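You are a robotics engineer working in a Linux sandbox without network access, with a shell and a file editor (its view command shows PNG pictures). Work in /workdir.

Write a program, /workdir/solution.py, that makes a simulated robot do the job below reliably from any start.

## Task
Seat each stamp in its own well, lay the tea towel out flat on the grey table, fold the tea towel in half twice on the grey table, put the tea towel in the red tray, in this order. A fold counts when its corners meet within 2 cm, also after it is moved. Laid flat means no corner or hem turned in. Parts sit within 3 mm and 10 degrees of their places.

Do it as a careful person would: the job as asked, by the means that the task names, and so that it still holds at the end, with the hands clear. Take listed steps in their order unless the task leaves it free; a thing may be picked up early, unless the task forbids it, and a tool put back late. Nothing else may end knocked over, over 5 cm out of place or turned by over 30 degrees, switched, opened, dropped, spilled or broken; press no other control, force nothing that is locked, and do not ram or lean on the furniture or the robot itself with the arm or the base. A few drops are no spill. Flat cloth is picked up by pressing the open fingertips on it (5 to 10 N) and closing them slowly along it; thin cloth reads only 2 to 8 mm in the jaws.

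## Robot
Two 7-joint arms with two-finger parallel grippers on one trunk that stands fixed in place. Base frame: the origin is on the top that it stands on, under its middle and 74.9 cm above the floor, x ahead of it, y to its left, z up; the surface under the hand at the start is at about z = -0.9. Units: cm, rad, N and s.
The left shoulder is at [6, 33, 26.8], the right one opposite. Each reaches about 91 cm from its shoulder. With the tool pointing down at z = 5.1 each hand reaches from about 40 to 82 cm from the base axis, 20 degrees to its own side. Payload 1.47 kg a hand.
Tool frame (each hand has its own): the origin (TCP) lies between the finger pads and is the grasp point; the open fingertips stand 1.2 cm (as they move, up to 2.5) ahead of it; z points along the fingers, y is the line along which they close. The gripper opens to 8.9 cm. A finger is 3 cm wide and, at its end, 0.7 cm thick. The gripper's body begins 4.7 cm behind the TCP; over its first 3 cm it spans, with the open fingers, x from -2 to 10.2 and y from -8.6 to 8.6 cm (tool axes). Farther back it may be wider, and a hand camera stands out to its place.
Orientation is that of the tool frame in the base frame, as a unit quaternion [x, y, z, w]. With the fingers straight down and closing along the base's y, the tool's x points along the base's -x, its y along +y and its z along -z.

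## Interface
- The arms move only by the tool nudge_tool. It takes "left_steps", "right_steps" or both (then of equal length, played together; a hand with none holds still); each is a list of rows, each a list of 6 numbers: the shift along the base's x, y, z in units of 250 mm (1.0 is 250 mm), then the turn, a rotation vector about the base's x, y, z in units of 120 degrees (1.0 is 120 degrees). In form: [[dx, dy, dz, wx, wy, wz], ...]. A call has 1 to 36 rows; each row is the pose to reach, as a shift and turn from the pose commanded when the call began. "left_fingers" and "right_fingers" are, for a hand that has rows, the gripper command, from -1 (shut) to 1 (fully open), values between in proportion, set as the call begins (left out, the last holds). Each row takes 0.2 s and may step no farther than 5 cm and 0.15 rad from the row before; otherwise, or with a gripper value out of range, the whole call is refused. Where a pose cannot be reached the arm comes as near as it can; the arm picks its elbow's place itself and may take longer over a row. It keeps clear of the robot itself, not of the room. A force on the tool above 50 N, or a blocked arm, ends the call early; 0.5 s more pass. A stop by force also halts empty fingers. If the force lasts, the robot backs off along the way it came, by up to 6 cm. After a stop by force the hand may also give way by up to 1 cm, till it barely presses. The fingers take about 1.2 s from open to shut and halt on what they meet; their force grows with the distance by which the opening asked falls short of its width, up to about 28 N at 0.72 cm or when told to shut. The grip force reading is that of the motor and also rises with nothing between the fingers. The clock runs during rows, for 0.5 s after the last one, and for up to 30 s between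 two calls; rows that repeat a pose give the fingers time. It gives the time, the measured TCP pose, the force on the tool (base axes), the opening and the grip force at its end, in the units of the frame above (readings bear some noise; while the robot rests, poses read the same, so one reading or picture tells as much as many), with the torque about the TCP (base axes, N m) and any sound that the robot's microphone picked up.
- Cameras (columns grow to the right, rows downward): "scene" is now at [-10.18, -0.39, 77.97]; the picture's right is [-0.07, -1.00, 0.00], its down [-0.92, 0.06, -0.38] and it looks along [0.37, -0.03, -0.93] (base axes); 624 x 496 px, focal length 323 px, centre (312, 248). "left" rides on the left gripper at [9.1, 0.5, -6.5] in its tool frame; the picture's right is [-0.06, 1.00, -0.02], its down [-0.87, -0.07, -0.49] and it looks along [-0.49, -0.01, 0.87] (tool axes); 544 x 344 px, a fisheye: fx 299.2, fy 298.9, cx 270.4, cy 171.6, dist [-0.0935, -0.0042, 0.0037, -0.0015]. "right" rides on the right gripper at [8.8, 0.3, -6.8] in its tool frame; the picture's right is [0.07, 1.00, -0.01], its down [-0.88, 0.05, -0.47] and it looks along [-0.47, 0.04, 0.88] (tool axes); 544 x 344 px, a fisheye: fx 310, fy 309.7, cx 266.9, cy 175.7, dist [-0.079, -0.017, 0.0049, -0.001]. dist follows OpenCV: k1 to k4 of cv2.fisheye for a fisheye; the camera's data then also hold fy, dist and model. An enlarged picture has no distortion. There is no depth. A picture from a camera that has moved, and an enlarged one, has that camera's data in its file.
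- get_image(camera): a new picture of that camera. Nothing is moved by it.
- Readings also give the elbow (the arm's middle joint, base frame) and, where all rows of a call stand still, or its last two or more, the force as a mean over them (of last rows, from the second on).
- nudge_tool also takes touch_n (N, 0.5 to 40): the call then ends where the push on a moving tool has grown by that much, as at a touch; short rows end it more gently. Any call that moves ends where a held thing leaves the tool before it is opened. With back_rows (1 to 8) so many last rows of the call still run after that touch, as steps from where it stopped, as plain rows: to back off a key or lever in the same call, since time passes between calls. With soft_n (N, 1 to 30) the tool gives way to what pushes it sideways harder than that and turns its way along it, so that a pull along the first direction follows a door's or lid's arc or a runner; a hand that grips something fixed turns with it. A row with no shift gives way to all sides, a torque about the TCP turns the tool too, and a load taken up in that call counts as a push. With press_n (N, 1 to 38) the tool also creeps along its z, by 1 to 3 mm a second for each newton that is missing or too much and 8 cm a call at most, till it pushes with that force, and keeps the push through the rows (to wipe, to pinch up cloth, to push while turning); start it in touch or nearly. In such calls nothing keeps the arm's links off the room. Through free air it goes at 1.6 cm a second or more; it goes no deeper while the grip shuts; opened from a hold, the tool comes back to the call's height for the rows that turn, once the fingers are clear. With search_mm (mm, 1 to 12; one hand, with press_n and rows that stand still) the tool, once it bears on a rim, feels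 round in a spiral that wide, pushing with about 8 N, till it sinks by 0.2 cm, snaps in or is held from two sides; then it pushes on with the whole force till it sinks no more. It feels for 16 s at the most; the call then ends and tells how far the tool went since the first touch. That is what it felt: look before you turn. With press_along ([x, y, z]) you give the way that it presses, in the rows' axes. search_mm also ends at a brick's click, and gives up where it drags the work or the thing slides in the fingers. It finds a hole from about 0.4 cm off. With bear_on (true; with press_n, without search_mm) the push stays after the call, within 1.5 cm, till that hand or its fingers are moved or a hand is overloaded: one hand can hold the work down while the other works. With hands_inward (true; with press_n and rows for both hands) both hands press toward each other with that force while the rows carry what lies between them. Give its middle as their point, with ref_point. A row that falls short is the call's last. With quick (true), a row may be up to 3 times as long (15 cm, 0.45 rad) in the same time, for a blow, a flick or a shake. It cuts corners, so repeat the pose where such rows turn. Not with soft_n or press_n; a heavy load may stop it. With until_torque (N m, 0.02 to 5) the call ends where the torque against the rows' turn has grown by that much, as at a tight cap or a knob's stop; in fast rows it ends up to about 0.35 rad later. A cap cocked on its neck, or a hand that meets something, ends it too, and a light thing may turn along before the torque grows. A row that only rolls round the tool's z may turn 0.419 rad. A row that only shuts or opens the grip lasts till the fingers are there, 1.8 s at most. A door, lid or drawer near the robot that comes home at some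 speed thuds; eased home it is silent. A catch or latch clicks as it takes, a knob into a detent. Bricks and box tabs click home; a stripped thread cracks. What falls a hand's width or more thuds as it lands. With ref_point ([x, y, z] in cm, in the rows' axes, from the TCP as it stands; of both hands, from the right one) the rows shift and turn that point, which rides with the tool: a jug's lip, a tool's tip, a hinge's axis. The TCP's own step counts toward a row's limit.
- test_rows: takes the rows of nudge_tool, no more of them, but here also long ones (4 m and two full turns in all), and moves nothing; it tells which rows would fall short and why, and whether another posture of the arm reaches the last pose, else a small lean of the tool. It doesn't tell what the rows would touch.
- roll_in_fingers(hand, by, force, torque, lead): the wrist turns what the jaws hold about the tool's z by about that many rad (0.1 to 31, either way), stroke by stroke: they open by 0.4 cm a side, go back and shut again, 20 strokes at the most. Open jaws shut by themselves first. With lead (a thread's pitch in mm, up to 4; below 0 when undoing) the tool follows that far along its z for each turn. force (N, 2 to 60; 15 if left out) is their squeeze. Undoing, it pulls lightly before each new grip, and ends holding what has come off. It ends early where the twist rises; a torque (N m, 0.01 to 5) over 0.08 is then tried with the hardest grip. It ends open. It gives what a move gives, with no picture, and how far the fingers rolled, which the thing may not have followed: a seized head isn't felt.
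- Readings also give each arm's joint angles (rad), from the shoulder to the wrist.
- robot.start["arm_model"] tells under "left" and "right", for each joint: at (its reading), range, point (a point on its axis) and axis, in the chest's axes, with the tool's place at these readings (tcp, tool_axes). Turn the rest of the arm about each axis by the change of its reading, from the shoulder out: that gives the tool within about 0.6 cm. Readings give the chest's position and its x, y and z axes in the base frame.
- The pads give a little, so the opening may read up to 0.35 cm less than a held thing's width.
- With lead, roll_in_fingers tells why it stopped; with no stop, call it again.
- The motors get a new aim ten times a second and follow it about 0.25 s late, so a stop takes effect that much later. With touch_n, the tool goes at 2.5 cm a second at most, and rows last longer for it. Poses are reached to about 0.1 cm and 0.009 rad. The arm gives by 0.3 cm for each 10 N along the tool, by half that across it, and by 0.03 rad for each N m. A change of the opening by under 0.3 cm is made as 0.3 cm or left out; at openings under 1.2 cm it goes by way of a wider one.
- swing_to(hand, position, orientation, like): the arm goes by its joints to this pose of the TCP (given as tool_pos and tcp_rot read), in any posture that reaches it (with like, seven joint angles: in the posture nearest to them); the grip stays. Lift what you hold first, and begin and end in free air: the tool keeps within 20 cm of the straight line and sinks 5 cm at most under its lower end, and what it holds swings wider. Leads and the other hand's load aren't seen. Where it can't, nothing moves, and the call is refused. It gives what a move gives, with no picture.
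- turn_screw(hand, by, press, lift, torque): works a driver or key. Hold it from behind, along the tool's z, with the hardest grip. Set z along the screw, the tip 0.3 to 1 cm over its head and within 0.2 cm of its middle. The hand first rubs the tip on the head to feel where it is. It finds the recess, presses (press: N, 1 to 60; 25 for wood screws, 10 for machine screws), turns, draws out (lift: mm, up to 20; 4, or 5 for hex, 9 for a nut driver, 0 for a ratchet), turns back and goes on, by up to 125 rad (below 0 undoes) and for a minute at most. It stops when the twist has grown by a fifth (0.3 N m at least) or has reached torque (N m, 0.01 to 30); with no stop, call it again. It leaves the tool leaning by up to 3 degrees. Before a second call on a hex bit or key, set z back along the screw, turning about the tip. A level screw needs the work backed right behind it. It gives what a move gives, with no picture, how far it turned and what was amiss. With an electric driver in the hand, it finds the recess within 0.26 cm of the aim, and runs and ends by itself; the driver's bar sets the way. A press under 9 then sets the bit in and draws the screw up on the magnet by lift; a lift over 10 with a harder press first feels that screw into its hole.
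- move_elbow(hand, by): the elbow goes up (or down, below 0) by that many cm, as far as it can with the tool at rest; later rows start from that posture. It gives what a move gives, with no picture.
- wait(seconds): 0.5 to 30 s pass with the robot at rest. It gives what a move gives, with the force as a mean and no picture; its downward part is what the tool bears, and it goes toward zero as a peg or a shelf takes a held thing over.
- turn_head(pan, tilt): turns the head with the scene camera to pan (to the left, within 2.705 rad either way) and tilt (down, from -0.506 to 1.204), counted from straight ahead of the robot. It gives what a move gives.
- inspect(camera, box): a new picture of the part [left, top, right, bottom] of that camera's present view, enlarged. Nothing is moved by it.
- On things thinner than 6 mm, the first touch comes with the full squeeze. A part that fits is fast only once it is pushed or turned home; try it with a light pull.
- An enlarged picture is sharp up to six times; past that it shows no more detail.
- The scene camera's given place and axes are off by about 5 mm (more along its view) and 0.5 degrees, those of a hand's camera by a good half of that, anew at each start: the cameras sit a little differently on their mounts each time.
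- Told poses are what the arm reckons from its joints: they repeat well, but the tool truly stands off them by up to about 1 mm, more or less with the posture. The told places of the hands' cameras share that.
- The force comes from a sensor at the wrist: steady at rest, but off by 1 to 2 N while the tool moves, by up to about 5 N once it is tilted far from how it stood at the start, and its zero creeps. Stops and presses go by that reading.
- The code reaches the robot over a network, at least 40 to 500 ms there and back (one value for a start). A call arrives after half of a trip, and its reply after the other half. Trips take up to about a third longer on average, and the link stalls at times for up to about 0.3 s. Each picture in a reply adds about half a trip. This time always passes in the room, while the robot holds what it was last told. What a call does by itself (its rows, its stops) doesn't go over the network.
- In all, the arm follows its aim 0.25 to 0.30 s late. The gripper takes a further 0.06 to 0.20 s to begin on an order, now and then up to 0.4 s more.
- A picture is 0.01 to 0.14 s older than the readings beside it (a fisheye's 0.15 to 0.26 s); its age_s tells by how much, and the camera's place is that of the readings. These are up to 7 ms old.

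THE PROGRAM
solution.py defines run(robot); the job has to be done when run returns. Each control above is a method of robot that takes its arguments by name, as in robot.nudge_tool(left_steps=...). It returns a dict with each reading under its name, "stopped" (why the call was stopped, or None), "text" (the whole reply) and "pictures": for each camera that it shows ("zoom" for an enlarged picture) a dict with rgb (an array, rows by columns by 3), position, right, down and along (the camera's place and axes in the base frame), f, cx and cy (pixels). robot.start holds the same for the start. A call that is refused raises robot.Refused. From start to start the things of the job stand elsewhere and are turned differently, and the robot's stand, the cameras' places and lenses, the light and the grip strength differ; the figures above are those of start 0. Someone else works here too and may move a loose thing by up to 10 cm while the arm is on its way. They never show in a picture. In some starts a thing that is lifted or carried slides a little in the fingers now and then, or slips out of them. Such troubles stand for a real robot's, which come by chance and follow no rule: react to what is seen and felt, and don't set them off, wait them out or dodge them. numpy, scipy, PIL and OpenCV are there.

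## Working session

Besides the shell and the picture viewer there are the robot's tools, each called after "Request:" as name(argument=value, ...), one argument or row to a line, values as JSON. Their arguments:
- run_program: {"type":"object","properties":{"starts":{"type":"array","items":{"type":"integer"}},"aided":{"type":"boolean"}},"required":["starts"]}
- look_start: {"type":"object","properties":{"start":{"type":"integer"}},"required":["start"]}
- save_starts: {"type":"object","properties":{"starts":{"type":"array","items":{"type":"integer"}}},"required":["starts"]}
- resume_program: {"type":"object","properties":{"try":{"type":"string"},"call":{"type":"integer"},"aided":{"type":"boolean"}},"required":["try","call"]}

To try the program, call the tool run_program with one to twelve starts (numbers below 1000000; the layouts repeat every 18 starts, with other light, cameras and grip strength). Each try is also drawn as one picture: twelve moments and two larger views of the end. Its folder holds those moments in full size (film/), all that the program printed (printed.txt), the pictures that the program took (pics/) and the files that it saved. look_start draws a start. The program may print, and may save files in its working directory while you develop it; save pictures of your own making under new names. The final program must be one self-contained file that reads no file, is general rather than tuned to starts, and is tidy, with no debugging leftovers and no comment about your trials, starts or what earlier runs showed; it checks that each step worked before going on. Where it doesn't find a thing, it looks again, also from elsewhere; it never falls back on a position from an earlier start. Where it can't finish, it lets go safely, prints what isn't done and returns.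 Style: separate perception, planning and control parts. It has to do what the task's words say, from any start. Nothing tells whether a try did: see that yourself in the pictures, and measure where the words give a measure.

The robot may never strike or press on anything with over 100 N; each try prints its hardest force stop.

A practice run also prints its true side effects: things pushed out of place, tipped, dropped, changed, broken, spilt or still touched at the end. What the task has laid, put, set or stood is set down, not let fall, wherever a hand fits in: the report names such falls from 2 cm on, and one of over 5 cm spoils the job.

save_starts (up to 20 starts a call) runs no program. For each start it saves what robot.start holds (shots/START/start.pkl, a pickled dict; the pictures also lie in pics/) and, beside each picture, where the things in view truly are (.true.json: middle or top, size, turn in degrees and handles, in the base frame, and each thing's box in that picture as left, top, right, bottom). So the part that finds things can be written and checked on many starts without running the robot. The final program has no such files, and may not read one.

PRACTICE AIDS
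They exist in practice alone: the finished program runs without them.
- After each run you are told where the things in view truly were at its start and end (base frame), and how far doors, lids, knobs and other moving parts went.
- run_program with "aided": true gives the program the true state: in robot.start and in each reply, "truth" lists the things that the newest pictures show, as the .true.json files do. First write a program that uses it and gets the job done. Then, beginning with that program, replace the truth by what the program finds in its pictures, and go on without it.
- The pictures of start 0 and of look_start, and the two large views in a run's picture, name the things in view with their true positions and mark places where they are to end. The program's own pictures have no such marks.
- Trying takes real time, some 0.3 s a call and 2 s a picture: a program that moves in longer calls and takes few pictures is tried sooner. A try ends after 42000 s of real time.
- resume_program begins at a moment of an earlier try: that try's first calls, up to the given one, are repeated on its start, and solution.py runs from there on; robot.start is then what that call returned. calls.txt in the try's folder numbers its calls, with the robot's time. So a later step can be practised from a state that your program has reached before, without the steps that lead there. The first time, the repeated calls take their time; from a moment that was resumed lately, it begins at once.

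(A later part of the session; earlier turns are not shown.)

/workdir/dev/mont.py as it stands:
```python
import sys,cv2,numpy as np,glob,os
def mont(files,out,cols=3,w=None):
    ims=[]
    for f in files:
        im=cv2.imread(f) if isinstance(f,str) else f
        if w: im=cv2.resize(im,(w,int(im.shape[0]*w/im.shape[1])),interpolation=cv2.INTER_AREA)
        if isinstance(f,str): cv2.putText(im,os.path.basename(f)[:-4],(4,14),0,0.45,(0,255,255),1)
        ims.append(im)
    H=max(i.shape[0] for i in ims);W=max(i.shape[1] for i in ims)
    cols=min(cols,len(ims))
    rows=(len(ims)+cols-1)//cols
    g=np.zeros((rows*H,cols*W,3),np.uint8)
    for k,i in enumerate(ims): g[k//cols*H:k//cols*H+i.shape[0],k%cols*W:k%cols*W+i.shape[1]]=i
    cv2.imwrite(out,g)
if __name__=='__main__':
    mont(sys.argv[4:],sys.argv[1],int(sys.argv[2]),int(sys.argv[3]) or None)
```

```bash
cd /workdir && cat dev/e8lib.py dev/e10.py; cat dev/lib.py dev/ik.py dev/vw.py
```

```text
GRIP_INSET = 2.6
class Job:
    def __init__(s, robot):
        s.a = Arms(robot); s.c = Cameras(s.a); s.zt = thing("grey table", 1)["top"][2]
        s.rng = np.random.default_rng(int(abs(s.a.position("left")).sum() * 100)); s.flip = {}
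    def z(s, p, h): return at(p, s.zt + h)
    def park(s, hands=HANDS):
        s.a.move({h: Pose(s.z((46, 30 * SIDE[h]), 24), 0.6 * SIDE[h]) for h in hands})
    def scene(s):
        c = s.z((35, 2), 0); return Plan(s.c.look("scene", c, 31), c, 31, 0.125)
    def towel(s, tag):
        _S["tag"] = tag
        pl = s.scene(); s.tm = s.tm if hasattr(s, "tm") else pl.grown(hull(bare_table(pl)), -0.4); ok = s.tm & ~pl.grown(tray_mask(pl), 0.45) & (pl.xy[..., 1] > s.yb - 4)
        m = towel_mask(pl, ok); o = pl.outline(m); cs = find_corners(pl, o); towel_log(tag)
        log("   seen", round(pl.area(m)), [(c.tip.round(1).tolist(), round(float(c.score), 2), c.hand[0]) for c in cs]); return o, cs
    def refine(s, h, c):
        p = s.z(c.tip, 0.1); pl = Plan(s.c.look(h, p, 9), p, 10, 0.08)
        cs = find_corners(pl, pl.outline(towel_mask(pl, ~pl.grown(tray_mask(pl), 0.45) & (pl.xy[..., 0] < s.xf - 0.5))))
        cs = [k for k in cs if norm(k.tip - c.tip) < 3]
        if not cs: log("   no refine"); return c
        k = min(cs, key=lambda k: norm(k.tip - c.tip) - 3 * k.score); log("   refined", k.tip, round(k.score, 2), k.hand); return k
    def posture(s, h):
        a = s.a; q = np.array(a.readings[h + "_joint angles"]); t = q[0] + q[2]; q[0], q[2] = t + 0.5, -0.5; t0 = _S["t"]
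        a.call("swing_to", hand=h, position=a.position(h).tolist(), orientation=list(a.readings[h + "_tcp_rot"]), like=q.tolist())
        log("posture", h, q, a.readings[h + "_joint angles"], _S["t"] - t0)
    def close(s, hands, w, note=""):
        a = s.a; t0 = _S["t"]; press = [6, 10][s.rng.integers(2)]; slow = s.rng.integers(2); soft = s.rng.random() < 0.3
        a.stay(hands, rows=4, press_n=press)
        tq = lambda: [round(float(a.axes(h)[:, 0] @ a.readings[h + "_ft_torque"]) * 100 / max(1, a.force(h)[2]), 1) for h in hands]
        T0 = tq()
        if soft: a.stay(hands, rows=4, press_n=press, soft_n=2)
        T1 = tq(); F0 = [a.force(h)[2] for h in hands]; z0 = [round(a.position(h)[2] - s.zt, 2) for h in hands]
        for x in np.linspace(w, 1.25, 5 if slow else 2)[1:]: a.stay(hands, x, press_n=press)
        F1 = [a.force(h)[2] for h in hands]
        a.stay(hands, 0.5); a.shift(hands, 0.2 * UP, opening=0); a.stay(hands, 0, 2)
        r = [(a.opening(h), a.squeeze(h)) for h in hands]
        a.shift(hands, 2.5 * UP, step=1.5)
        for i, h in enumerate(hands): log("PINCH", _S["tag"], note or "bis", "w", w, "p", press, "slow", slow, "soft", int(soft), h[0], "off", T0[i], T1[i], "F", F0[i], F1[i], "z0", z0[i], "closed", *r[i], "lifted", a.opening(h), a.squeeze(h), "dt", round(_S["t"] - t0, 1))
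        return all(a.opening(h) > 0.04 for h in hands)
    def take(s, h, c):
        a = s.a
        for k in range(4):
            w = [4.5, 6][s.rng.integers(2)]; inset = w / 2 + 0.9
            a.go(h, s.z(c.tip - inset * c.outward, 13), heading(-c.outward), opening=w)
            c = s.refine(h, c)
            a.go(h, s.z(c.tip - inset * c.outward, 3.0), heading(-c.outward), step=3)
            if s.close([h], w): return c
        raise Setback("no grip")
    def held(s, hands=HANDS):
        if not all(s.a.opening(h) > 0.04 for h in hands): raise Setback("lost " + str([s.a.opening(h) for h in hands]))
    def pair(s, x, h, span, inward, lean=0.0):
        return {k: Pose(s.z((x, s.yc + SIDE[k] * span / 2), h), -SIDE[k] * inward, (lean, 0)) for k in HANDS}
    def route(s, *pairs, **k): return s.a.move({h: [p[h] for p in pairs] for h in HANDS}, **k)
    def stretch(s, x, h, inward, most, lean=0.0):
        a = s.a
        a.move({k: Pose(s.z(a.position(k), 16)) for k in HANDS}, step=3.5); d = max(a.span(), 23)
        u = (a.position("left") - a.position("right"))[:2]; m = (a.position("left") + a.position("right"))[:2] / 2
        half = wrap(np.pi / 2 - heading(u)) / 2; m = (m + (x + 8, s.yc)) / 2
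        mid = {k: Pose(s.z(m + SIDE[k] * turned(unit(u), half) * d / 2, (16 + h) / 2), -half - SIDE[k] * inward) for k in HANDS}
        s.route(mid, s.pair(x, h, d, inward, lean), step=3.5); s.held()
        st = s.route(s.pair(x, h, most, inward, lean), step=0.3, touch_n=3)
        log("stretch", round(d, 1), "->", round(a.span(), 1), a.force("left"), a.force("right"), bool(st)); s.held(); return a.span()
    def let_go(s, hands, w=5):
        s.a.stay(hands, w); s.a.shift(hands, 10 * UP, step=3)
    def flatten(s):
        a = s.a
        o, cs = s.towel("heap"); c = max(cs, key=lambda c: min(c.score, 0.88) - 0.001 * c.tip[0]); H = c.hand; O = OTHER[H]; sg = SIDE[H]
        s.take(H, c)
        a.move({H: [Pose(s.z((26, s.yc), 25)), Pose(s.z((18, s.yc - 4 * sg), 55), -2.0 * sg)]}, step=4); s.held([H]); a.stay([H], rows=3)
        a.go(H, s.z((58, s.yc + 12 * sg), 22), -2.2 * sg, step=3)
        for k in range(3):
            s.held([H]); o, cs = s.towel("kite" if k == 0 else "spread"); p = a.position(H)
            good = [c for c in cs if c.score > 0.84 and c.hand == O and 19 < norm(s.z(c.tip, TIP) - p) < 31 and k > 0]
            if good:
                s.take(O, max(good, key=lambda c: c.score))
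                span = s.stretch(46, 45, 0.6, 52)
                if span < 31: break
            else:
                far = o[norm(o - p[:2]).argmax()]; u = unit(p[:2] - far)
                c = min(cs, key=lambda c: norm(c.tip - far) - 5 * c.score)
                if norm(c.tip - far) > 5: c = Corner(far, turned(u, .7), turned(u, -.7), 0)
                s.take(O, c)
                span = s.stretch(36, 35, np.pi / 2, 56, -0.2)
            span -= 2.5
            s.route(s.pair(27, 35, span, np.pi / 2, -0.5), step=2); a.stay(HANDS, rows=4); s.c.look("scene", s.z((30, 0), 15), 25); towel_log("crown hang")
            s.route(s.pair(36, 24, span, np.pi / 2, -0.3), s.pair(57, 12, span, np.pi / 2), step=2.5); s.held()
            s.c.look("scene", s.z((40, 0), 0), 28); towel_log("crown")
            a.go(O, s.z((s.xf - 7, s.yc - 13 * sg), 5), step=3); s.let_go([O]); s.park([O])
        else: raise Setback("no partner")
        xe = s.xf - 42.5; span -= 0.7; _S["tag"] = "hang"
        s.route(s.pair(s.xf + 2, 44, span, np.pi / 4, 0.3), s.pair(s.xf + 2, 38, span, np.pi / 4, 0.3), step=2); s.held(); s.c.look("scene", s.z((52, 0), 10), 25); towel_log("hang")
        s.route(s.pair(xe + 14, 10, span, np.pi / 4), s.pair(xe + 3, 4.2, span, np.pi / 4), s.pair(xe, 3.1, span, np.pi / 4), step=2.2); s.held()
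        s.let_go(HANDS); s.route(s.pair(36, 20, 30, 0)); s.park(); s.towel("laid")
    def far_pinch(s, kind, w):
        a = s.a; C = s.C(); i = np.argsort(-C[:, 0])[:2]; i = i[np.argsort(-C[i, 1])]; s.idx = dict(zip(HANDS, i)); g = {}; yaw = {}; s.ins = {}
        for h in HANDS:
            k = s.idx[h]; c = Corner(C[k], unit(C[3 - k] - C[k]), unit(C[k ^ 1] - C[k]), 1); e = w / 2 + 0.9
            s.ins = dict(bis=(e * .707, e * .707), hemA=(1.7, e), hemB=(e, 1.7), across=((e + .6) * .707,) * 2)[kind]
            g[h] = c.tip + s.ins[0] * c.short + s.ins[1] * c.long
            yaw[h] = dict(bis=heading(c.outward), hemA=heading(-c.short), hemB=heading(-c.long), across=heading(c.long - c.short))[kind]
        a.move({h: [Pose(s.z(g[h], 10), yaw[h]), Pose(s.z(g[h], 3.0), yaw[h])] for h in HANDS}, opening=w, step=3.5); s.g, s.yaw = g, yaw
        return s.close(HANDS, w, kind)
    def study(s):
        a = s.a
        for kind in s.rng.permutation(["bis", "hemA", "hemB", "across"]):
            w = [3.5, 4.5, 6][s.rng.integers(3)]; _S["tag"] = "study"; s.far_pinch(kind, w); _S["tag"] = f"study {kind} {w}"
            s.c.look("left", a.position("left") - TIP * UP, 7)
            a.shift(HANDS, np.array([0.0, 0, -2.3]), step=1.5); s.let_go(HANDS, w + 0.5); s.c.look("left", s.z(s.g["left"], 0), 8); towel_log("after " + kind)
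    def C(s): return np.array(thing("tea towel")["own_corners"])[:, :2]
    def arc(s, g, t, yaw, height, lean):
        R = {}
        for h in HANDS:
            u = unit(t[h] - g[h])
            R[h] = [Pose(s.z(g[h] + (t[h] - g[h]) * f, TIP + z), yaw[h], -u * lean * f) for f, z in ((0.15, height * .55), (0.33, height * .9), (0.5, height), (0.67, height * .85), (0.85, height * .45), (1, 1.2 + lean * 1.5))]
        s.a.move(R, step=2.2); s.held()
    def fold1(s):
        a = s.a; _S["tag"] = "fold1"; kind = ["bis", "hemA", "hemB"][s.rng.integers(3)]
        for w in (4.5, 6, 6):
            if s.far_pinch(kind, w): break
            a.shift(HANDS, -2.3 * UP); s.let_go(HANDS); s.c.look("left", s.z(s.g["left"], 0), 8)
        a.shift(HANDS, np.array([10, 0, 0.]), step=2); s.towel("dragged"); C = s.C(); t = {}; g = {}; idx = s.idx; yaw = s.yaw
        for h in HANDS:
            k = idx[h] ^ 1; g[h] = a.position(h)[:2]; t[h] = C[k] + s.ins[0] * unit(C[3 - k] - C[k]) + s.ins[1] * unit(C[k ^ 1] - C[k])
        _S["tag"] = f"fold1 {kind} {w}"
        lean = [0, 0.5][s.rng.integers(2)]; log("fold1 lean", lean)
        s.arc(g, t, yaw, 15, lean)
        for h in HANDS: s.c.look(h, a.position(h) - TIP * UP, 6)
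        s.let_go(HANDS)
        for h in HANDS: s.c.look(h, s.z(t[h], 0), 8)
        s.park(); s.towel("fold1"); s.idx = idx
    def fold2(s):
        a = s.a; o, cs = s.towel("pre2"); B = Box.around(o); log("box", B)
        w = [4.5, 6][s.rng.integers(2)]; ins = (w * 0.5 + 1.4) / 2 ** .5; fx, fy = 1 - 2 * ins / B.size
        g = dict(left=B.point(fx, fy), right=B.point(-fx, fy)); t = dict(left=B.point(fx, -fy), right=B.point(-fx, -fy))
        yaw = dict(left=B.yaw + np.pi / 4, right=B.yaw + 3 * np.pi / 4); _S["tag"] = "fold2"
        a.move({h: [Pose(s.z(g[h], 12), yaw[h]), Pose(s.z(g[h], 3.4), yaw[h])] for h in HANDS}, opening=w, step=3.5)
        s.close(HANDS, w); a.shift(HANDS, np.array([0, -1.5, 3.]), step=2)
        for h in HANDS: s.c.look(h, a.position(h) - TIP * UP, 7)
        towel_log("fold2 lifted"); s.arc(g, t, yaw, 11, 0); s.let_go(HANDS); s.park(); s.towel("fold2")
    def room(s):
        a = s.a; c = s.z((42, 30), 3); pl = Plan(s.c.look("scene", c, 26), c, 26, 0.2); B = Box.around(pl.xy[largest(tray_mask(pl))]); log("tray", B, thing("red tray"))
        d = s.yc + 20 - B.corners()[:, 1].min()
        if d < 1: return
        g = B.point(0, -0.98); yaw = B.yaw
        a.move({"left": [Pose(s.z(g, 12), yaw), Pose(s.z(g, TIP + 1.1), yaw)]}, opening=5); a.stay(["left"], 0); log("tray grip", a.opening("left"), a.squeeze("left"), a.force("left"))
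        a.shift(["left"], np.array([0, d, 0]), step=2); log("tray moved", d, a.force("left")); s.let_go(["left"]); s.park(["left"])
    def close(s, hands, w, note="", press=10, lift=2.5):
        a = s.a; t0 = _S["t"]
        a.stay(hands, rows=3, press_n=press); z0 = [round(a.position(h)[2] - s.zt, 2) for h in hands]
        a.stay(hands, 1.25, press_n=press)
        a.stay(hands, 0.5); a.shift(hands, 0.3 * UP, opening=0); a.stay(hands, 0, 2)
        r = [(a.opening(h), a.squeeze(h)) for h in hands]
        a.shift(hands, lift * UP, step=1.5)
        for i, h in enumerate(hands): log("PINCH", _S["tag"], note or "bis", "w", w, h[0], "z0", z0[i], "closed", *r[i], "lifted", a.opening(h), a.squeeze(h), "dt", round(_S["t"] - t0, 1))
        return all(a.opening(h) > 0.04 for h in hands)
    def smooth_off(s, hands, w=7, press=5):
        a = s.a; a.stay(hands, rows=3, press_n=press); a.stay(hands, 3.5, press_n=press); a.stay(hands, w, rows=3, press_n=press); log("smooth", [(a.position(h)[2] - s.zt, a.force(h)[2]) for h in hands]); a.shift(hands, 10 * UP, step=3)
    def pics(s, tag, hands=HANDS, r=8):
        _S["tag"] = tag
        for h in hands: s.c.look(h, s.z(s.a.position(h), 0), r)
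        towel_log(tag)
def begin(robot):
    s = Job(robot); s.a.call("get_image", camera="scene")
    b = thing("grey project board"); s.yb = Box(np.array(b["centre"][:2]), np.array(b["size"][:2]), np.radians(b["yaw"] - 90)).corners()[:, 1].max() if b else -16
    s.yc = max(s.yb + 17, 0); t = thing("grey table", 1); ang = np.radians(t["yaw"] + 90)
    s.xf = min(t["top"][0] + (39 - (y - t["top"][1]) * np.sin(ang)) / np.cos(ang) for y in (s.yc - 16, s.yc + 16)); log("lane", s.yb, s.yc, s.xf)
    s.a.wall = Line(np.array(t["top"][:2]) - 39 * direction(ang), direction(ang))
    s.tm = s.a.wall.distance(s.scene().xy) < 77.3
    return s
def pull(s, p, yaw, by=1.5, press=4, w=1.5, lean=None):
    a = s.a; u = unit(p["left"] - p["right"])
    a.move({h: [Pose(s.z(p[h], 6.5), yaw[h]), Pose(s.z(p[h], 3.0), yaw[h])] for h in HANDS}, opening=w, step=3.5)
    a.stay(HANDS, rows=2, press_n=press)
    a.move({h: Pose(a.position(h) + at(SIDE[h] * by * u, 0), yaw[h]) for h in HANDS}, step=0.4, press_n=press); F = [a.force(h) for h in HANDS]
    a.shift(HANDS, 4 * UP); a.call("get_image", camera="left"); towel_log(f"pull {F}")
def bil(C, u, v): return (C[0] * (1 - v) + C[3] * v) * (1 - u) + (C[1] * (1 - v) + C[2] * v) * u
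def bil(C, u, v): return (C[0] * (1 - v) + C[3] * v) * (1 - u) + (C[1] * (1 - v) + C[2] * v) * u
def pull2(s, p, by=1.5, press=4, w=1.0):
    a = s.a; u = unit(p["left"] - p["right"])
    lean = {h: unit(SHOULDER[h] - p[h]) * np.clip((28 - norm(p[h] - SHOULDER[h])) / 25, 0, 0.4) for h in HANDS}
    yaw = {h: azimuth(h, p[h]) for h in HANDS}
    a.move({h: [Pose(s.z(p[h], 6.5), yaw[h], lean[h]), Pose(s.z(p[h], 3.0), yaw[h], lean[h])] for h in HANDS}, opening=w, step=3.5)
    a.stay(HANDS, rows=2, press_n=press)
    a.move({h: Pose(a.position(h) + at(SIDE[h] * by * u, 0), yaw[h], lean[h]) for h in HANDS}, step=0.4, press_n=press); F = [a.force(h) for h in HANDS]
    a.shift(HANDS, 4 * UP); a.call("get_image", camera="left"); C = s.C(); towel_log(f"pull {by} {F} diag {norm(C[0]-C[2]):.1f} {norm(C[1]-C[3]):.1f}")
def run(robot):
    s = begin(robot); a = s.a
    for u in (0.66, 0.35):
        C = s.C(); pull(s, dict(left=bil(C, u, 0.95), right=bil(C, u, 0.05)), dict(left=-0.3, right=0.3))
    C = s.C(); pull(s, dict(left=bil(C, .07, 0.93), right=bil(C, .07, 0.07)), dict(left=-0.3, right=0.3))
    C = s.C(); u = unit(C[2] - C[0]); y = heading(u); a.move({"right": Pose(s.z((40, -25), 15), 0)}); a.move({"left": [Pose(s.z(C[2] - 4 * u, 7), y), Pose(s.z(C[2] - 4 * u, 2.95), y)]}, opening=0.5); s.pics("ear0", ["left"], 6)
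    a.go("left", s.z(C[2] + 5 * u, 2.95), y, step=1); a.go("left", s.z(C[2] + 4 * u, 9), y); s.pics("ear1", ["left"], 8)
    for k in range(3):
        C = s.C(); d = norm(C[0] - C[2]) - norm(C[1] - C[3])
        if d < 0.5: break
        p = dict(left=bil(C, 0.06, 0.92), right=bil(C, 0.95, 0.05))
        pull(s, p, dict(left=-0.3, right=0.3), by=0.3 + 0.3 * d, press=5); C = s.C(); log("diag", norm(C[0] - C[2]), norm(C[1] - C[3]))
    s.route(s.pair(36, 20, 30, 0)); s.park(); s.towel("pulled")
    C = s.C(); g = dict(left=bil(C, .5, 0.93), right=bil(C, .5, 0.07)); yaw = heading(g["left"] - g["right"]); _S["tag"] = "fold1"
    a.move({h: [Pose(s.z(g[h], 10), yaw), Pose(s.z(g[h], 3.0), yaw)] for h in HANDS}, opening=4.5, step=3.5); s.close(HANDS, 4.5)
    d = a.span(); m = (g["left"] + g["right"]) / 2
    def P(m, z, yaw, d, flip=0, lean=0): return {h: Pose(s.z(np.array(m) + SIDE[h] * d / 2 * direction(yaw), z), yaw + (flip if h == "right" else 0), -SIDE[h] * lean * direction(yaw)) for h in HANDS}
    s.route(P(m, 26, yaw, d), step=3)
    s.route(P((38, s.yc - 18), 26, 0, d), step=3); a.stay(HANDS, rows=3)
    s.route(P((38, s.yc - 16), 22.5, 0, d), P((38, s.yc - 7), 18, 0, d), P((38, s.yc + 8), 4.5, 0, d), P((38, s.yc + 9.5), 3.3, 0, d), step=2)
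    a.stay(HANDS, 3); a.shift(HANDS, np.array([0, 3, 0.0]), step=1); a.shift(HANDS, 9 * UP); s.park(); o, cs = s.towel("fold1")
    C = s.C(); hem = C.mean(0); crease = np.array([38, hem[1] + 20.8]); u = unit(crease - hem); yaw = heading(u); m = (hem + crease) / 2; d = 17; _S["tag"] = "fold2"
    s.route(P(m, 12, yaw, d + 6, np.pi), P(m, 6, yaw, d, np.pi), P(m, 3.3, yaw, d, np.pi), opening=4.5, step=3.5); log("at", a.position("left"), a.position("right")); s.pics("pre2", r=6)
    s.close(HANDS, 4.5); s.pics("lift2", r=7)
    s.route(P(m, 20, yaw, d, np.pi), step=3); m = np.array([44, s.yb + 13]); yaw = np.pi / 2
    s.route(P(m, 20, yaw, d, np.pi), step=3); s.pics("hang2", r=14); X = np.array([1., 0])
    s.route(P(m - 2 * X, 17, yaw, d, np.pi), P(m - 9 * X, 13.5, yaw, d, np.pi), P(m - 19 * X, 4.8, yaw, d, np.pi), P(m - 20.5 * X, 3.6, yaw, d, np.pi), step=2); s.pics("down2", r=9)
    a.stay(HANDS, 2.5); a.shift(HANDS, 9 * UP, step=2); s.pics("free2", r=12); s.park(); s.towel("fold2"); m = m - 20.5 * X
    s.route(P(m, 12, yaw, d + 6, np.pi), P(m, 7, yaw, d, np.pi), P(m, 3.8, yaw, d, np.pi), opening=4.5, step=3.5); s.pics("re", r=5); log("F", a.force("left"), a.force("right"))
    a.stay(HANDS, 0); log("regrip", [(a.opening(h), a.squeeze(h)) for h in HANDS]); s.pics("re2", r=5)
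    s.route(P(m + 4 * X, 12, yaw, d, np.pi), P(m + 12 * X, 22, yaw, d, np.pi), step=3); s.pics("hang3", r=14); m = np.array([48, s.yb + 16])
    s.route(P(m, 20, yaw, d, np.pi), step=3)
    s.route(P(m - 2 * X, 17, yaw, d, np.pi), P(m - 8 * X, 13.5, yaw, d, np.pi), P(m - 15 * X, 4.8, yaw, d, np.pi), P(m - 16.5 * X, 3.6, yaw, d, np.pi), step=2)
    a.stay(HANDS, 3); a.shift(HANDS, np.array([-3, 0, 0.0]), step=1); a.shift(HANDS, 9 * UP); s.park(); s.towel("moved")
import sys,glob,pickle,re
sys.path.insert(0,'/workdir/dev')
from mont import mont
for _f in sorted(glob.glob('/workdir/src/*.py')): exec(compile(open(_f).read(),_f,'exec'))
np.set_printoptions(precision=2,suppress=True,linewidth=200)
S7=[0,1,2,3,4,6,7,9,11,13,14,15]
def d7(s):
    D=pickle.load(open(f'/workdir/runs/007_start{s}/data.pkl','rb')); T={}
    for t in D['truth']: T.setdefault(t['name'],t)
    return D['views'],T
NAMES=dict(star='yellow star stamp',triangle='green triangle stamp',round='red round stamp',square='blue square stamp',hexagon='teal hexagon stamp',heart='pink heart stamp')
import pickle,glob,numpy as np
from scipy.spatial.transform import Rotation as R
np.set_printoptions(precision=2,suppress=True)
st=pickle.load(open('shots/0/start.pkl','rb'));AM=st['arm_model']
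def load(f):
    o=[]
    with open(f,'rb') as g:
        while 1:
            try:o.append(pickle.load(g))
            except EOFError:return o

def fk(h,q):
    m=AM[h];Rm=np.eye(3);t=np.array([0,0,26.79]);P=[];A=[]
    for p,a,d in zip(np.array(m['point']),np.array(m['axis']),q-np.array(m['at'])):
        P.append(Rm@p+t);A.append(Rm@a);r=R.from_rotvec(a*d).as_matrix();t=t+Rm@(p-r@p);Rm=Rm@r
    return Rm@m['tcp']+t,Rm@np.array(m['tool_axes']).T,np.array(P),np.array(A)
def follow(h,q,rows,W):
    q=np.array(q);p0,R0,_,_=fk(h,q);E=[];last=np.zeros(6)
    for row in np.array(rows):
        for u in (.5,1):
            r=last+(row-last)*u
            for it in range(2):
                p,Rm,P,A=fk(h,q);J=np.vstack([np.cross(A,p-P).T/100,A.T])
                e=np.r_[(p0+r[:3]*25-p)/100,(R.from_rotvec(r[3:]*np.radians(120))*R.from_matrix(R0@Rm.T)).as_rotvec()]
                q=q+W*(J.T@np.linalg.solve(J*W@J.T+1e-5*np.eye(6),e))
        last=row;E.append(P[3])
    return q,np.array(E)
if __name__=='__main__':
  for h in('left','right'):
    D=[]
    for f in glob.glob('runs/011_start[29]/moves.pkl'):
        for m in load(f):
            rows=m['args'].get(h+'_steps')
            if not rows or m['after']['stopped'] or len(rows)<4 or 'press_n' in m['args']: continue
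            q0=np.array(m['before'][h+'_joint angles']);q1=np.array(m['after'][h+'_joint angles'])
            q,E=follow(h,q0,rows,np.ones(7));D.append((np.linalg.norm(E[-1]-m['after'][h+'_elbow']),m['n'],q0[:3],q1[:3],q[:3],E[-1],m['after'][h+'_elbow']))
    D.sort(key=lambda d:-d[0]);print(h,len(D),np.percentile([d[0] for d in D],[50,75,90]))
    for d in D[:5]: print(*d)
"""vw.py RUN starts(comma|all) regex(on 'n cam tag stack') cols width [pick e.g. -1 or 0:3]"""
import sys,glob,re,pickle,cv2,numpy as np
sys.path.insert(0,'dev')
from mont import mont
def load(d):
    out=[]
    try:
        with open(d+'/views.pkl','rb') as f:
            while True:
                try: out.append(pickle.load(f))
                except EOFError: break
    except FileNotFoundError: pass
    return out
def dec(p):
    p=dict(p);p['rgb']=cv2.imdecode(p['rgb'],1);return p
def dirs(run,starts='all'):
    ds=sorted(glob.glob(f'runs/{int(run):03d}_*'),key=lambda d:int(re.findall(r'start(\d+)',d)[0]))
    return ds if starts=='all' else [d for s in starts.split(',') for d in ds if re.findall(r'start(\d+)',d)[0]==s]
def key(p): return f"{p['n']} {p['cam']} {p['tag']} {' '.join(p['stack'])}"
if __name__=='__main__':
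    ims=[]
    for d in dirs(sys.argv[1],sys.argv[2]):
        V=[p for p in load(d) if re.search(sys.argv[3],key(p))]
        if len(sys.argv)>6:
            s=sys.argv[6]; V=V[slice(*[int(x) if x else None for x in s.split(':')])] if ':' in s else V[int(s):][:1]
        for p in V:
            im=dec(p)['rgb'][...,::-1];w=int(sys.argv[5]);im=cv2.resize(im,(w,im.shape[0]*w//im.shape[1]),interpolation=cv2.INTER_AREA)
            cv2.putText(im,f"s{d.split('start')[1]} {p['n']} {p['cam'][0]} {p['tag']}",(3,12),0,0.42,(255,0,255),1);ims.append(im)
    print(len(ims));mont(ims,'out/m.png',int(sys.argv[4]))
```

```bash
cd /workdir && for s in 3 5 13 14; do echo == $s; cut -c1-200 runs/019_start$s/log.txt | head -60; done
```

```text
== 3
[11 t=17] table z err -0.1699897958264926 {'scene': (np.float32(-0.0030536652), np.float32(0.027668476)), 'left': (np.float32(0.02892971), np.float32(0.03704071)), 'right': (np.float32(-0.002863884), 
[26 t=37] CAL [-0.41 -0.27 -0.36] [0.15 0.26 0.07] holder err [-0.15 -0.02 -0.07] scale 0.989 tilt [1.88 0.23] 2 yaw -0.2
[37 t=52] PICK triangle err [-0.66  0.18 -0.35] tilt 0 0 1.6 28.5 [-0.2 -0.3  0.7]
[39 t=57] SETBACK the stamp has shifted in the fingers ['run', '_seat', '_seen_hold']
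[53 t=74] PICK star err [-0.22 -0.32 -0.46] tilt 0 0 1.55 27.8 [0.4 0.  0.6]
[55 t=78] HOLD star [ 0.05 -0.06  0.  ] [0.02 0.   0.4 ]
[56 t=80] DOWN star 0 0.43 [-0.04 -0.04  0.85] [ 0.2 -0.1 -0.1] 1.55
[60 t=84] DOWN star 1 0.38 [-0.02 -0.    0.9 ] [ 0.1 -0.1  0.3] 1.55
[61 t=89]   STOP stopped in row 2 (right hand): it sank and bears again, or is held from two sides; the commanded pose is now the measured one
[61 t=89] SEARCH 1.23 [-0.26 -0.1   0.04] stopped in row 2 (right hand): it sank and bears again, or is held from two sides; the commanded pose is now the measured one stopped in row 2 (right hand): i
[75 t=105] PICK round err [-0.25 -0.07 -0.28] tilt 12 12 1.6 28.1 [0.  0.6 0.9]
[77 t=110] HOLD round [ 0.02 -0.06 -0.  ] [0.02 0.05 0.93]
[78 t=112] DOWN round 0 0.27 [0.05 0.02 1.  ] [ 0.5 -0.1  0.3] 1.6
[82 t=116] DOWN round 1 0.39 [-0.03  0.07  0.88] [0.8 0.2 0.1] 1.6
[83 t=119]   STOP stopped in row 2 (right hand): it sank and bears again, or is held from two sides; the commanded pose is now the measured one
[83 t=119] SEARCH 1.13 [-0.28  0.05  0.13] stopped in row 2 (right hand): it sank and bears again, or is held from two sides; the commanded pose is now the measured one stopped in row 2 (right hand): 
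[97 t=136] PICK hexagon err [-0.18 -0.1  -0.39] tilt 0 0 1.55 27.8 [0.6 0.  0.3]
[99 t=140] HOLD hexagon [0.04 0.01 0.  ] [-0.01  0.03 -0.42]
[100 t=143] DOWN hexagon 0 1.1 [-0.03  0.02  0.16] [-0.3 -0.1  1. ] 1.55
[114 t=160] PICK square err [-0.36 -0.16 -0.4 ] tilt 0 0 1.55 28.1 [ 0.4 -0.1  0.4]
[116 t=162] HOLD square [ 0.05 -0.04 -0.  ] [-0.04  0.05  1.48]
[117 t=165] DOWN square 0 0.66 [-0.04  0.    0.6 ] [ 0.  -0.1  1.2] 1.55
[131 t=184] PICK heart err [ 0.04 -0.32 -0.49] tilt 0 0 1.6 27.6 [0.3 0.1 1.4]
[133 t=189] HOLD heart [-0.04 -0.06 -0.  ] [-0.    0.03 -0.39]
[134 t=192] DOWN heart 0 0.65 [-0.08  0.01  0.63] [-0.4 -0.2 -0.1] 1.6
[147 t=207] SETBACK the fingers met something ['run', 'p', '_pick']
[159 t=221] SETBACK the fingers met something ['run', 'p', '_pick']
[160 t=223]   STOP stopped in row 1 (right hand): the held thing left the tool; the commanded pose is now the measured one
[161 t=224]   STOP stopped in row 3 (right hand): the held thing left the tool; the commanded pose is now the measured one
[171 t=236] SETBACK the fingers met something ['run', 'p', '_pick']
[183 t=250] SETBACK the fingers met something ['run', 'p', '_pick']
[185 t=253] SETBACK not seated: triangle ['<module>', 'run', 'run']
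== 5
[11 t=16] table z err -0.14997958957027036 {'scene': (np.float32(0.041499615), np.float32(-0.015041828)), 'left': (np.float32(0.031832933), np.float32(-0.01662612)), 'right': (np.float32(0.026056528),
[26 t=35] CAL [-0.09  0.08  0.02] [-0.15  0.42  0.27] holder err [-0.16 -0.09 -0.03] scale 1.022 tilt [0.03 0.02] 0 yaw 0.6
[37 t=50] PICK triangle err [-0.42 -0.5  -0.14] tilt 0 0 1.65 28.0 [ 0.1 -0.1 -0.2]
[39 t=54] HOLD triangle [-0.59  0.31 -0.  ] [-0.11 -0.01  4.12]
[40 t=55] DOWN triangle 0 -0.87 [-0.05 -0.03  2.23] [0.1 0.  0.2] 1.65
[43 t=57]   SHORT right [ 27.87 -44.22   6.39] -0.0767443597663391 at [ 28.39 -44.34   6.8 ] -0.08 _seat run
[44 t=58] DOWN triangle 1 -0.72 [ 0.63 -0.12  2.09] [-0.1  0.  -0.4] 1.65
[45 t=76] SEARCH -0.15 [ 0.29 -0.62  1.52] None head pan, tilt: [-0.15, 1.145]
[49 t=79] DOWN triangle 2 -0.14 [ 0.01 -0.01  1.5 ] [-0.2  0.   0. ] 1.68
[50 t=96] SEARCH 0.29 [0.19 0.01 1.08] None head pan, tilt: [-0.15, 1.145]
[53 t=98] SETBACK the stamp does not go in ['run', 'run', '_seat']
[67 t=115] PICK round err [-0.15 -0.15  0.03] tilt 7 0 1.68 28.1 [-0.1  0.   0.2]
[69 t=120] HOLD round [-0.01 -0.09 -0.  ] [0.08 0.19 2.58]
[70 t=122] DOWN round 0 0.19 [ 0.08 -0.06  1.13] [-0.3  0.1 -0.3] 1.68
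[74 t=125] DOWN round 1 0.27 [ 0.04 -0.04  1.05] [ 0.2 -0.2 -0.5] 1.68
[75 t=129]   STOP stopped in row 2 (right hand): it sank and bears again, or is held from two sides; the commanded pose is now the measured one
[75 t=129] SEARCH 1.05 [-0.25  0.11  0.27] stopped in row 2 (right hand): it sank and bears again, or is held from two sides; the commanded pose is now the measured one stopped in row 2 (right hand): 
[91 t=147] PICK star err [ 0.07 -0.12 -0.1 ] tilt 0 0 1.65 28.1 [ 0.1 -0.4 -0.2]
[93 t=152] HOLD star [ 0.14 -0.09 -0.  ] [-0.04  0.02  1.36]
[94 t=154] DOWN star 0 0.42 [ 0.12 -0.    0.95] [-0.1 -0.1 -0.3] 1.65
[98 t=158] DOWN star 1 0.39 [0.04 0.02 0.98] [-0.2 -0.2  0.2] 1.65
[99 t=161]   STOP stopped in row 2 (right hand): it sank and bears again, or is held from two sides; the commanded pose is now the measured one
[99 t=161] SEARCH 0.98 [-0.06  0.02  0.39] stopped in row 2 (right hand): it sank and bears again, or is held from two sides; the commanded pose is now the measured one stopped in row 2 (right hand): 
[113 t=179] PICK hexagon err [-0.04 -0.05  0.09] tilt 0 0 1.68 27.9 [ 0.   0.1 -0.1]
[115 t=183] HOLD hexagon [ 0.09 -0.1  -0.  ] [0.01 0.05 0.78]
[116 t=186] DOWN hexagon 0 0.84 [0.02 0.05 0.49] [-0.4  0.   0.5] 1.68
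[130 t=202] PICK square err [-0.   -0.19  0.2 ] tilt 0 0 1.68 27.8 [ 0.  -0.3 -0.1]
[132 t=206] HOLD square [ 0.12 -0.01 -0.  ] [-0.04  0.02  2.07]
[133 t=208] DOWN square 0 0.11 [0.03 0.05 1.23] [ 0.1 -0.1  0. ] 1.68
[137 t=212] DOWN square 1 0.37 [ 0.   -0.04  0.97] [ 2.4 -0.5 -1.2] 1.68
[138 t=224] SEARCH 0.84 [-0.71  0.38  0.5 ] None head pan, tilt: [-0.15, 1.145]
[151 t=243] PICK heart err [-0.02  0.06 -0.07] tilt 0 0 1.65 28.3 [ 0.3 -0.2  0.2]
[154 t=251] HOLD heart [ 0.7  -0.12  0.  ] [ -0.03   0.   -25.03]
[155 t=253] DOWN heart 0 0.32 [ 0.01 -0.03  1.  ] [-0.2 -0.1  0. ] 1.65
[159 t=257] DOWN heart 1 0.34 [ 0.01 -0.    0.98] [-0.1 -0.3  0.3] 1.65
[160 t=275] SEARCH 0.56 [0.17 0.41 0.76] None head pan, tilt: [-0.15, 1.145]
[171 t=291]   STOP stopped in row 3 (right hand): the arm was blocked (upper arm on something outside); the commanded pose is now the measured one
[172 t=293]   STOP stopped (right hand): the arm was blocked (forearm on something outside); the commanded pose is now the measured one
[173 t=294] SETBACK the fingers met something ['run', 'p', '_pick']
[175 t=297]   STOP stopped (right hand): the arm was blocked (forearm on something outside); the commanded pose is now the measured one
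[176 t=298]   SHORT right [ 28.78 -43.75  15.21] None at [ 30.27 -43.56  15.6 ] 0.05 go _let_go
[186 t=314]   STOP stopped in row 3 (right hand): the arm was blocked (forearm on something outside); the commanded pose is now the measured one
[187 t=316]   STOP stopped (right hand): the arm was blocked; the commanded pose is now the measured one
[188 t=317] SETBACK the fingers met something ['run', 'p', '_pick']
[190 t=320]   STOP stopped (right hand): the arm was blocked; the commanded pose is now the measured one
[201 t=336]   STOP stopped in row 3 (right hand): the arm was blocked (upper arm on something outside); the commanded pose is now the measured one
[202 t=338]   STOP stopped (right hand): the arm was blocked (upper arm on something outside); the commanded pose is now the measured one
[203 t=341] SETBACK the fingers met something ['run', 'p', '_pick']
[205 t=345]   STOP stopped (right hand): the arm was blocked; the commanded pose is now the measured one
[206 t=346]   SHORT right [ 29.63 -43.63  11.28] None at [ 30.73 -44.06  14.2 ] 0.04 go _let_go
[218 t=363]   STOP stopped in row 3 (right hand): the arm was blocked (upper arm on something outside); the commanded pose is now the measured one
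[219 t=366]   STOP stopped (right hand): the arm was blocked (forearm on something outside); the commanded pose is now the measured one
[220 t=367] SETBACK the fingers met something ['run', 'p', '_pick']
[222 t=371]   STOP stopped (right hand): the arm was blocked (forearm on something outside); the commanded pose is now the measured one
[223 t=372]   SHORT right [ 29.5  -44.59  15.09] None at [ 30.93 -44.43  15.54] 0.02 go _let_go
[223 t=372] SETBACK not seated: triangle ['<module>', 'run', 'run']
== 13
[11 t=18] table z err -0.13997961068400167 {'scene': (np.float32(-0.021443844), np.float32(0.049252987)), 'left': (np.float32(-0.035945892), np.float32(0.031285763)), 'right': (np.float32(-0.000373363
[26 t=41] CAL [ 0.11 -0.01 -0.16] [-0.13  0.17 -0.04] holder err [-0.06  0.02  0.02] scale 1.018 tilt [0.07 0.14] 0 yaw 0.6
[37 t=59] PICK triangle err [ 0.5  -0.07  0.01] tilt 0 0 1.65 27.7 [ 0.2 -0.2  0.3]
[39 t=65] HOLD triangle [ 0.03 -0.12 -0.  ] [0.02 0.   0.29]
[40 t=68] DOWN triangle 0 0.27 [ 0.05 -0.01  1.06] [-0.1  0.  -0.3] 1.65
[44 t=72] DOWN triangle 1 0.25 [-0.02 -0.    1.08] [-0.2 -0.1 -0.1] 1.65
[45 t=75]   STOP stopped in row 2 (right hand): it sank and bears again, or is held from two sides; the commanded pose is now the measured one
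[45 t=75] SEARCH 0.84 [-0.17 -0.04  0.49] stopped in row 2 (right hand): it sank and bears again, or is held from two sides; the commanded pose is now the measured one stopped in row 2 (right hand): i
[56 t=88] SETBACK the stamp has moved ['run', 'p', '_pick']
[69 t=107] PICK star err [ 0.16 -0.01  0.11] tilt 0 0 1.65 28.0 [0.1 0.2 0.1]
[71 t=111] HOLD star [ 0.03  0.05 -0.  ] [-0.01  0.06 -1.18]
[72 t=114] DOWN star 0 0.21 [0.05 0.01 1.12] [0.  0.1 0.1] 1.65
[76 t=118] DOWN star 1 0.2 [0.02 0.04 1.13] [0.4 0.3 0.3] 1.65
[77 t=121]   STOP stopped in row 2 (right hand): it sank and bears again, or is held from two sides; the commanded pose is now the measured one
[77 t=121] SEARCH 0.81 [-0.1   0.    0.52] stopped in row 2 (right hand): it sank and bears again, or is held from two sides; the commanded pose is now the measured one stopped in row 2 (right hand): 
[91 t=139] PICK hexagon err [-0.11 -0.02  0.09] tilt 0 0 1.65 28.2 [ 0.4  0.2 -0.3]
[93 t=143] HOLD hexagon [ 0.12  0.   -0.  ] [-0.    0.04  0.16]
[94 t=146] DOWN hexagon 0 0.82 [-0.03  0.03  0.49] [ 0.1 -0.2  0.4] 1.65
[108 t=165] PICK heart err [0.01 0.14 0.16] tilt 0 0 1.65 28.2 [-0.1  0.4  0. ]
[110 t=168] HOLD heart [ 0.07 -0.02  0.  ] [-0.    0.04  0.61]
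[111 t=171] DOWN heart 0 0.74 [ 0.04 -0.02  0.58] [ 0.1  0.3 -0.2] 1.65
[125 t=190] PICK square err [-0.08  0.04  0.11] tilt 0 0 1.65 28.3 [ 0.1  0.1 -0.6]
[127 t=194] HOLD square [ 0.06  0.08 -0.  ] [-0.01  0.    0.59]
[128 t=198] DOWN square 0 0.8 [0.02 0.01 0.51] [0.1 0.9 0.2] 1.65
[142 t=218] PICK round err [-0.13  0.   -0.  ] tilt 0 0 1.65 28.2 [-0.2  0.2  0.1]
[144 t=223] HOLD round [ 0.12  0.01 -0.01] [-0.9   0.14 -8.53]
[145 t=226] DOWN round 0 0.39 [-0.01  0.02  0.93] [0.1 0.  0.1] 1.65
[149 t=230] DOWN round 1 0.03 [ 0.01 -0.01  1.28] [-0.2  0.6 -0.2] 1.65
[150 t=236]   STOP stopped in row 2 (right hand): it sank and bears again, or is held from two sides; the commanded pose is now the measured one
[150 t=236] SEARCH 0.69 [-0.43  0.02  0.62] stopped in row 2 (right hand): it sank and bears again, or is held from two sides; the commanded pose is now the measured one stopped in row 2 (right hand):
[157 t=245] DONE
== 14
[11 t=17] table z err -0.06705154544308822 {'scene': (np.float32(0.09304905), np.float32(0.0110526085)), 'left': (np.float32(0.13338089), np.float32(0.043817043)), 'right': (np.float32(0.12787724), np
[26 t=40] CAL [-0.08  0.02 -0.01] [ 0.06 -0.33 -0.06] holder err [ 0.04 -2.52 -0.06] scale 1.016 tilt [-0.09  0.01] 0 yaw 10.2
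[37 t=55] PICK star err [ 0.13 -0.17 -0.07] tilt 0 0 1.48 25.4 [-0.1  0.1  0.2]
[39 t=59] HOLD star [ 0.1   0.08 -0.  ] [-0.01  0.04 -1.01]
[40 t=62] DOWN star 0 0.77 [-0.02  0.03  0.42] [-0.1  0.1  0.3] 1.48
[54 t=83] PICK triangle err [-0.42  0.13  0.05] tilt 19 20 1.45 24.8 [ 0.2  0.1 -0.3]
[56 t=88] SETBACK the stamp has shifted in the fingers ['run', '_seat', '_seen_hold']
[70 t=108] PICK round err [-0.08 -0.02 -0.05] tilt 1 0 1.45 25.1 [ 0.  -0.1  0. ]
[72 t=112] HOLD round [ 0.11  0.03 -0.  ] [-0.01  0.05  1.53]
[73 t=114] DOWN round 0 0.33 [0.02 0.01 0.84] [-0.4  0.1  0. ] 1.45
[77 t=118] DOWN round 1 0.09 [ 0.04 -0.03  1.09] [-0.3 -0.1 -0.3] 1.45
[78 t=124]   STOP stopped in row 2 (right hand): it sank and bears again, or is held from two sides; the commanded pose is now the measured one
[78 t=124] SEARCH 0.87 [-0.18  0.03  0.3 ] stopped in row 2 (right hand): it sank and bears again, or is held from two sides; the commanded pose is now the measured one stopped in row 2 (right hand): 
[92 t=141] PICK square err [-0.21 -0.09 -0.17] tilt 0 0 1.45 25.1 [-0.1 -0.2  0.1]
[94 t=144] HOLD square [ 0.11 -0.   -0.  ] [ 0.    0.01 -1.17]
[95 t=147] DOWN square 0 0.37 [ 0.06 -0.08  0.81] [-0.5 -0.3 -0.3] 1.45
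[99 t=151] DOWN square 1 0.19 [-0.03 -0.01  0.99] [-0.2  0.3 -0.1] 1.45
[100 t=157]   STOP stopped in row 2 (right hand): it sank and bears again, or is held from two sides; the commanded pose is now the measured one
[100 t=157] SEARCH 1.18 [-0.29  0.17 -0.  ] stopped in row 2 (right hand): it sank and bears again, or is held from two sides; the commanded pose is now the measured one stopped in row 2 (right hand):
[114 t=175] PICK hexagon err [-0.17  0.01 -0.15] tilt 15 14 1.45 25.2 [-0.1  0.   0.1]
[116 t=178] HOLD hexagon [ 0.04 -0.01 -0.  ] [ 0.01  0.08 -0.14]
[117 t=181] DOWN hexagon 0 0.4 [-0.01 -0.05  0.77] [-0.3  0.  -0.5] 1.45
[121 t=185] DOWN hexagon 1 0.17 [ 0.03 -0.    1.  ] [-0.5  0.1  0. ] 1.45
[122 t=188]   STOP stopped in row 2 (right hand): it sank and bears again, or is held from two sides; the commanded pose is now the measured one
[122 t=188] SEARCH 0.9 [-0.07  0.02  0.27] stopped in row 2 (right hand): it sank and bears again, or is held from two sides; the commanded pose is now the measured one stopped in row 2 (right hand): 
[136 t=209] PICK heart err [ 0.03  0.06 -0.27] tilt 0 0 1.45 25.2 [-0.3 -0.1 -0.1]
[139 t=216] HOLD heart [ 0.91 -0.17 -0.  ] [  0.01   0.02 -24.44]
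[140 t=219] DOWN heart 0 0.69 [ 0.02 -0.02  0.49] [-0.2  0.4 -0.1] 1.45
[154 t=236] PICK triangle err [-0.51 -0.39 -0.49] tilt 0 0 1.45 25.1 [0.7 1.  2.3]
[156 t=238] SETBACK the stamp has shifted in the fingers ['run', '_seat', '_seen_hold']
[170 t=256] PICK triangle err [-0.51 -0.51 -0.23] tilt 0 0 1.45 25.1 [-1.1 -0.5 -0.1]
[172 t=258] SETBACK the stamp has shifted in the fingers ['run', '_seat', '_seen_hold']
[186 t=276] PICK triangle err [-0.38 -0.4  -0.21] tilt 0 0 1.45 24.3 [-0.3 -0.1 -0.1]
[188 t=278] SETBACK the stamp has shifted in the fingers ['run', '_seat', '_seen_hold']
[202 t=296] PICK triangle err [-0.44 -0.52 -0.27] tilt 0 0 1.45 24.8 [-0.3  0.   0. ]
[204 t=298] SETBACK the stamp has shifted in the fingers ['run', '_seat', '_seen_hold']
[207 t=303] SETBACK not seated: triangle ['<module>', 'run', 'run']
```

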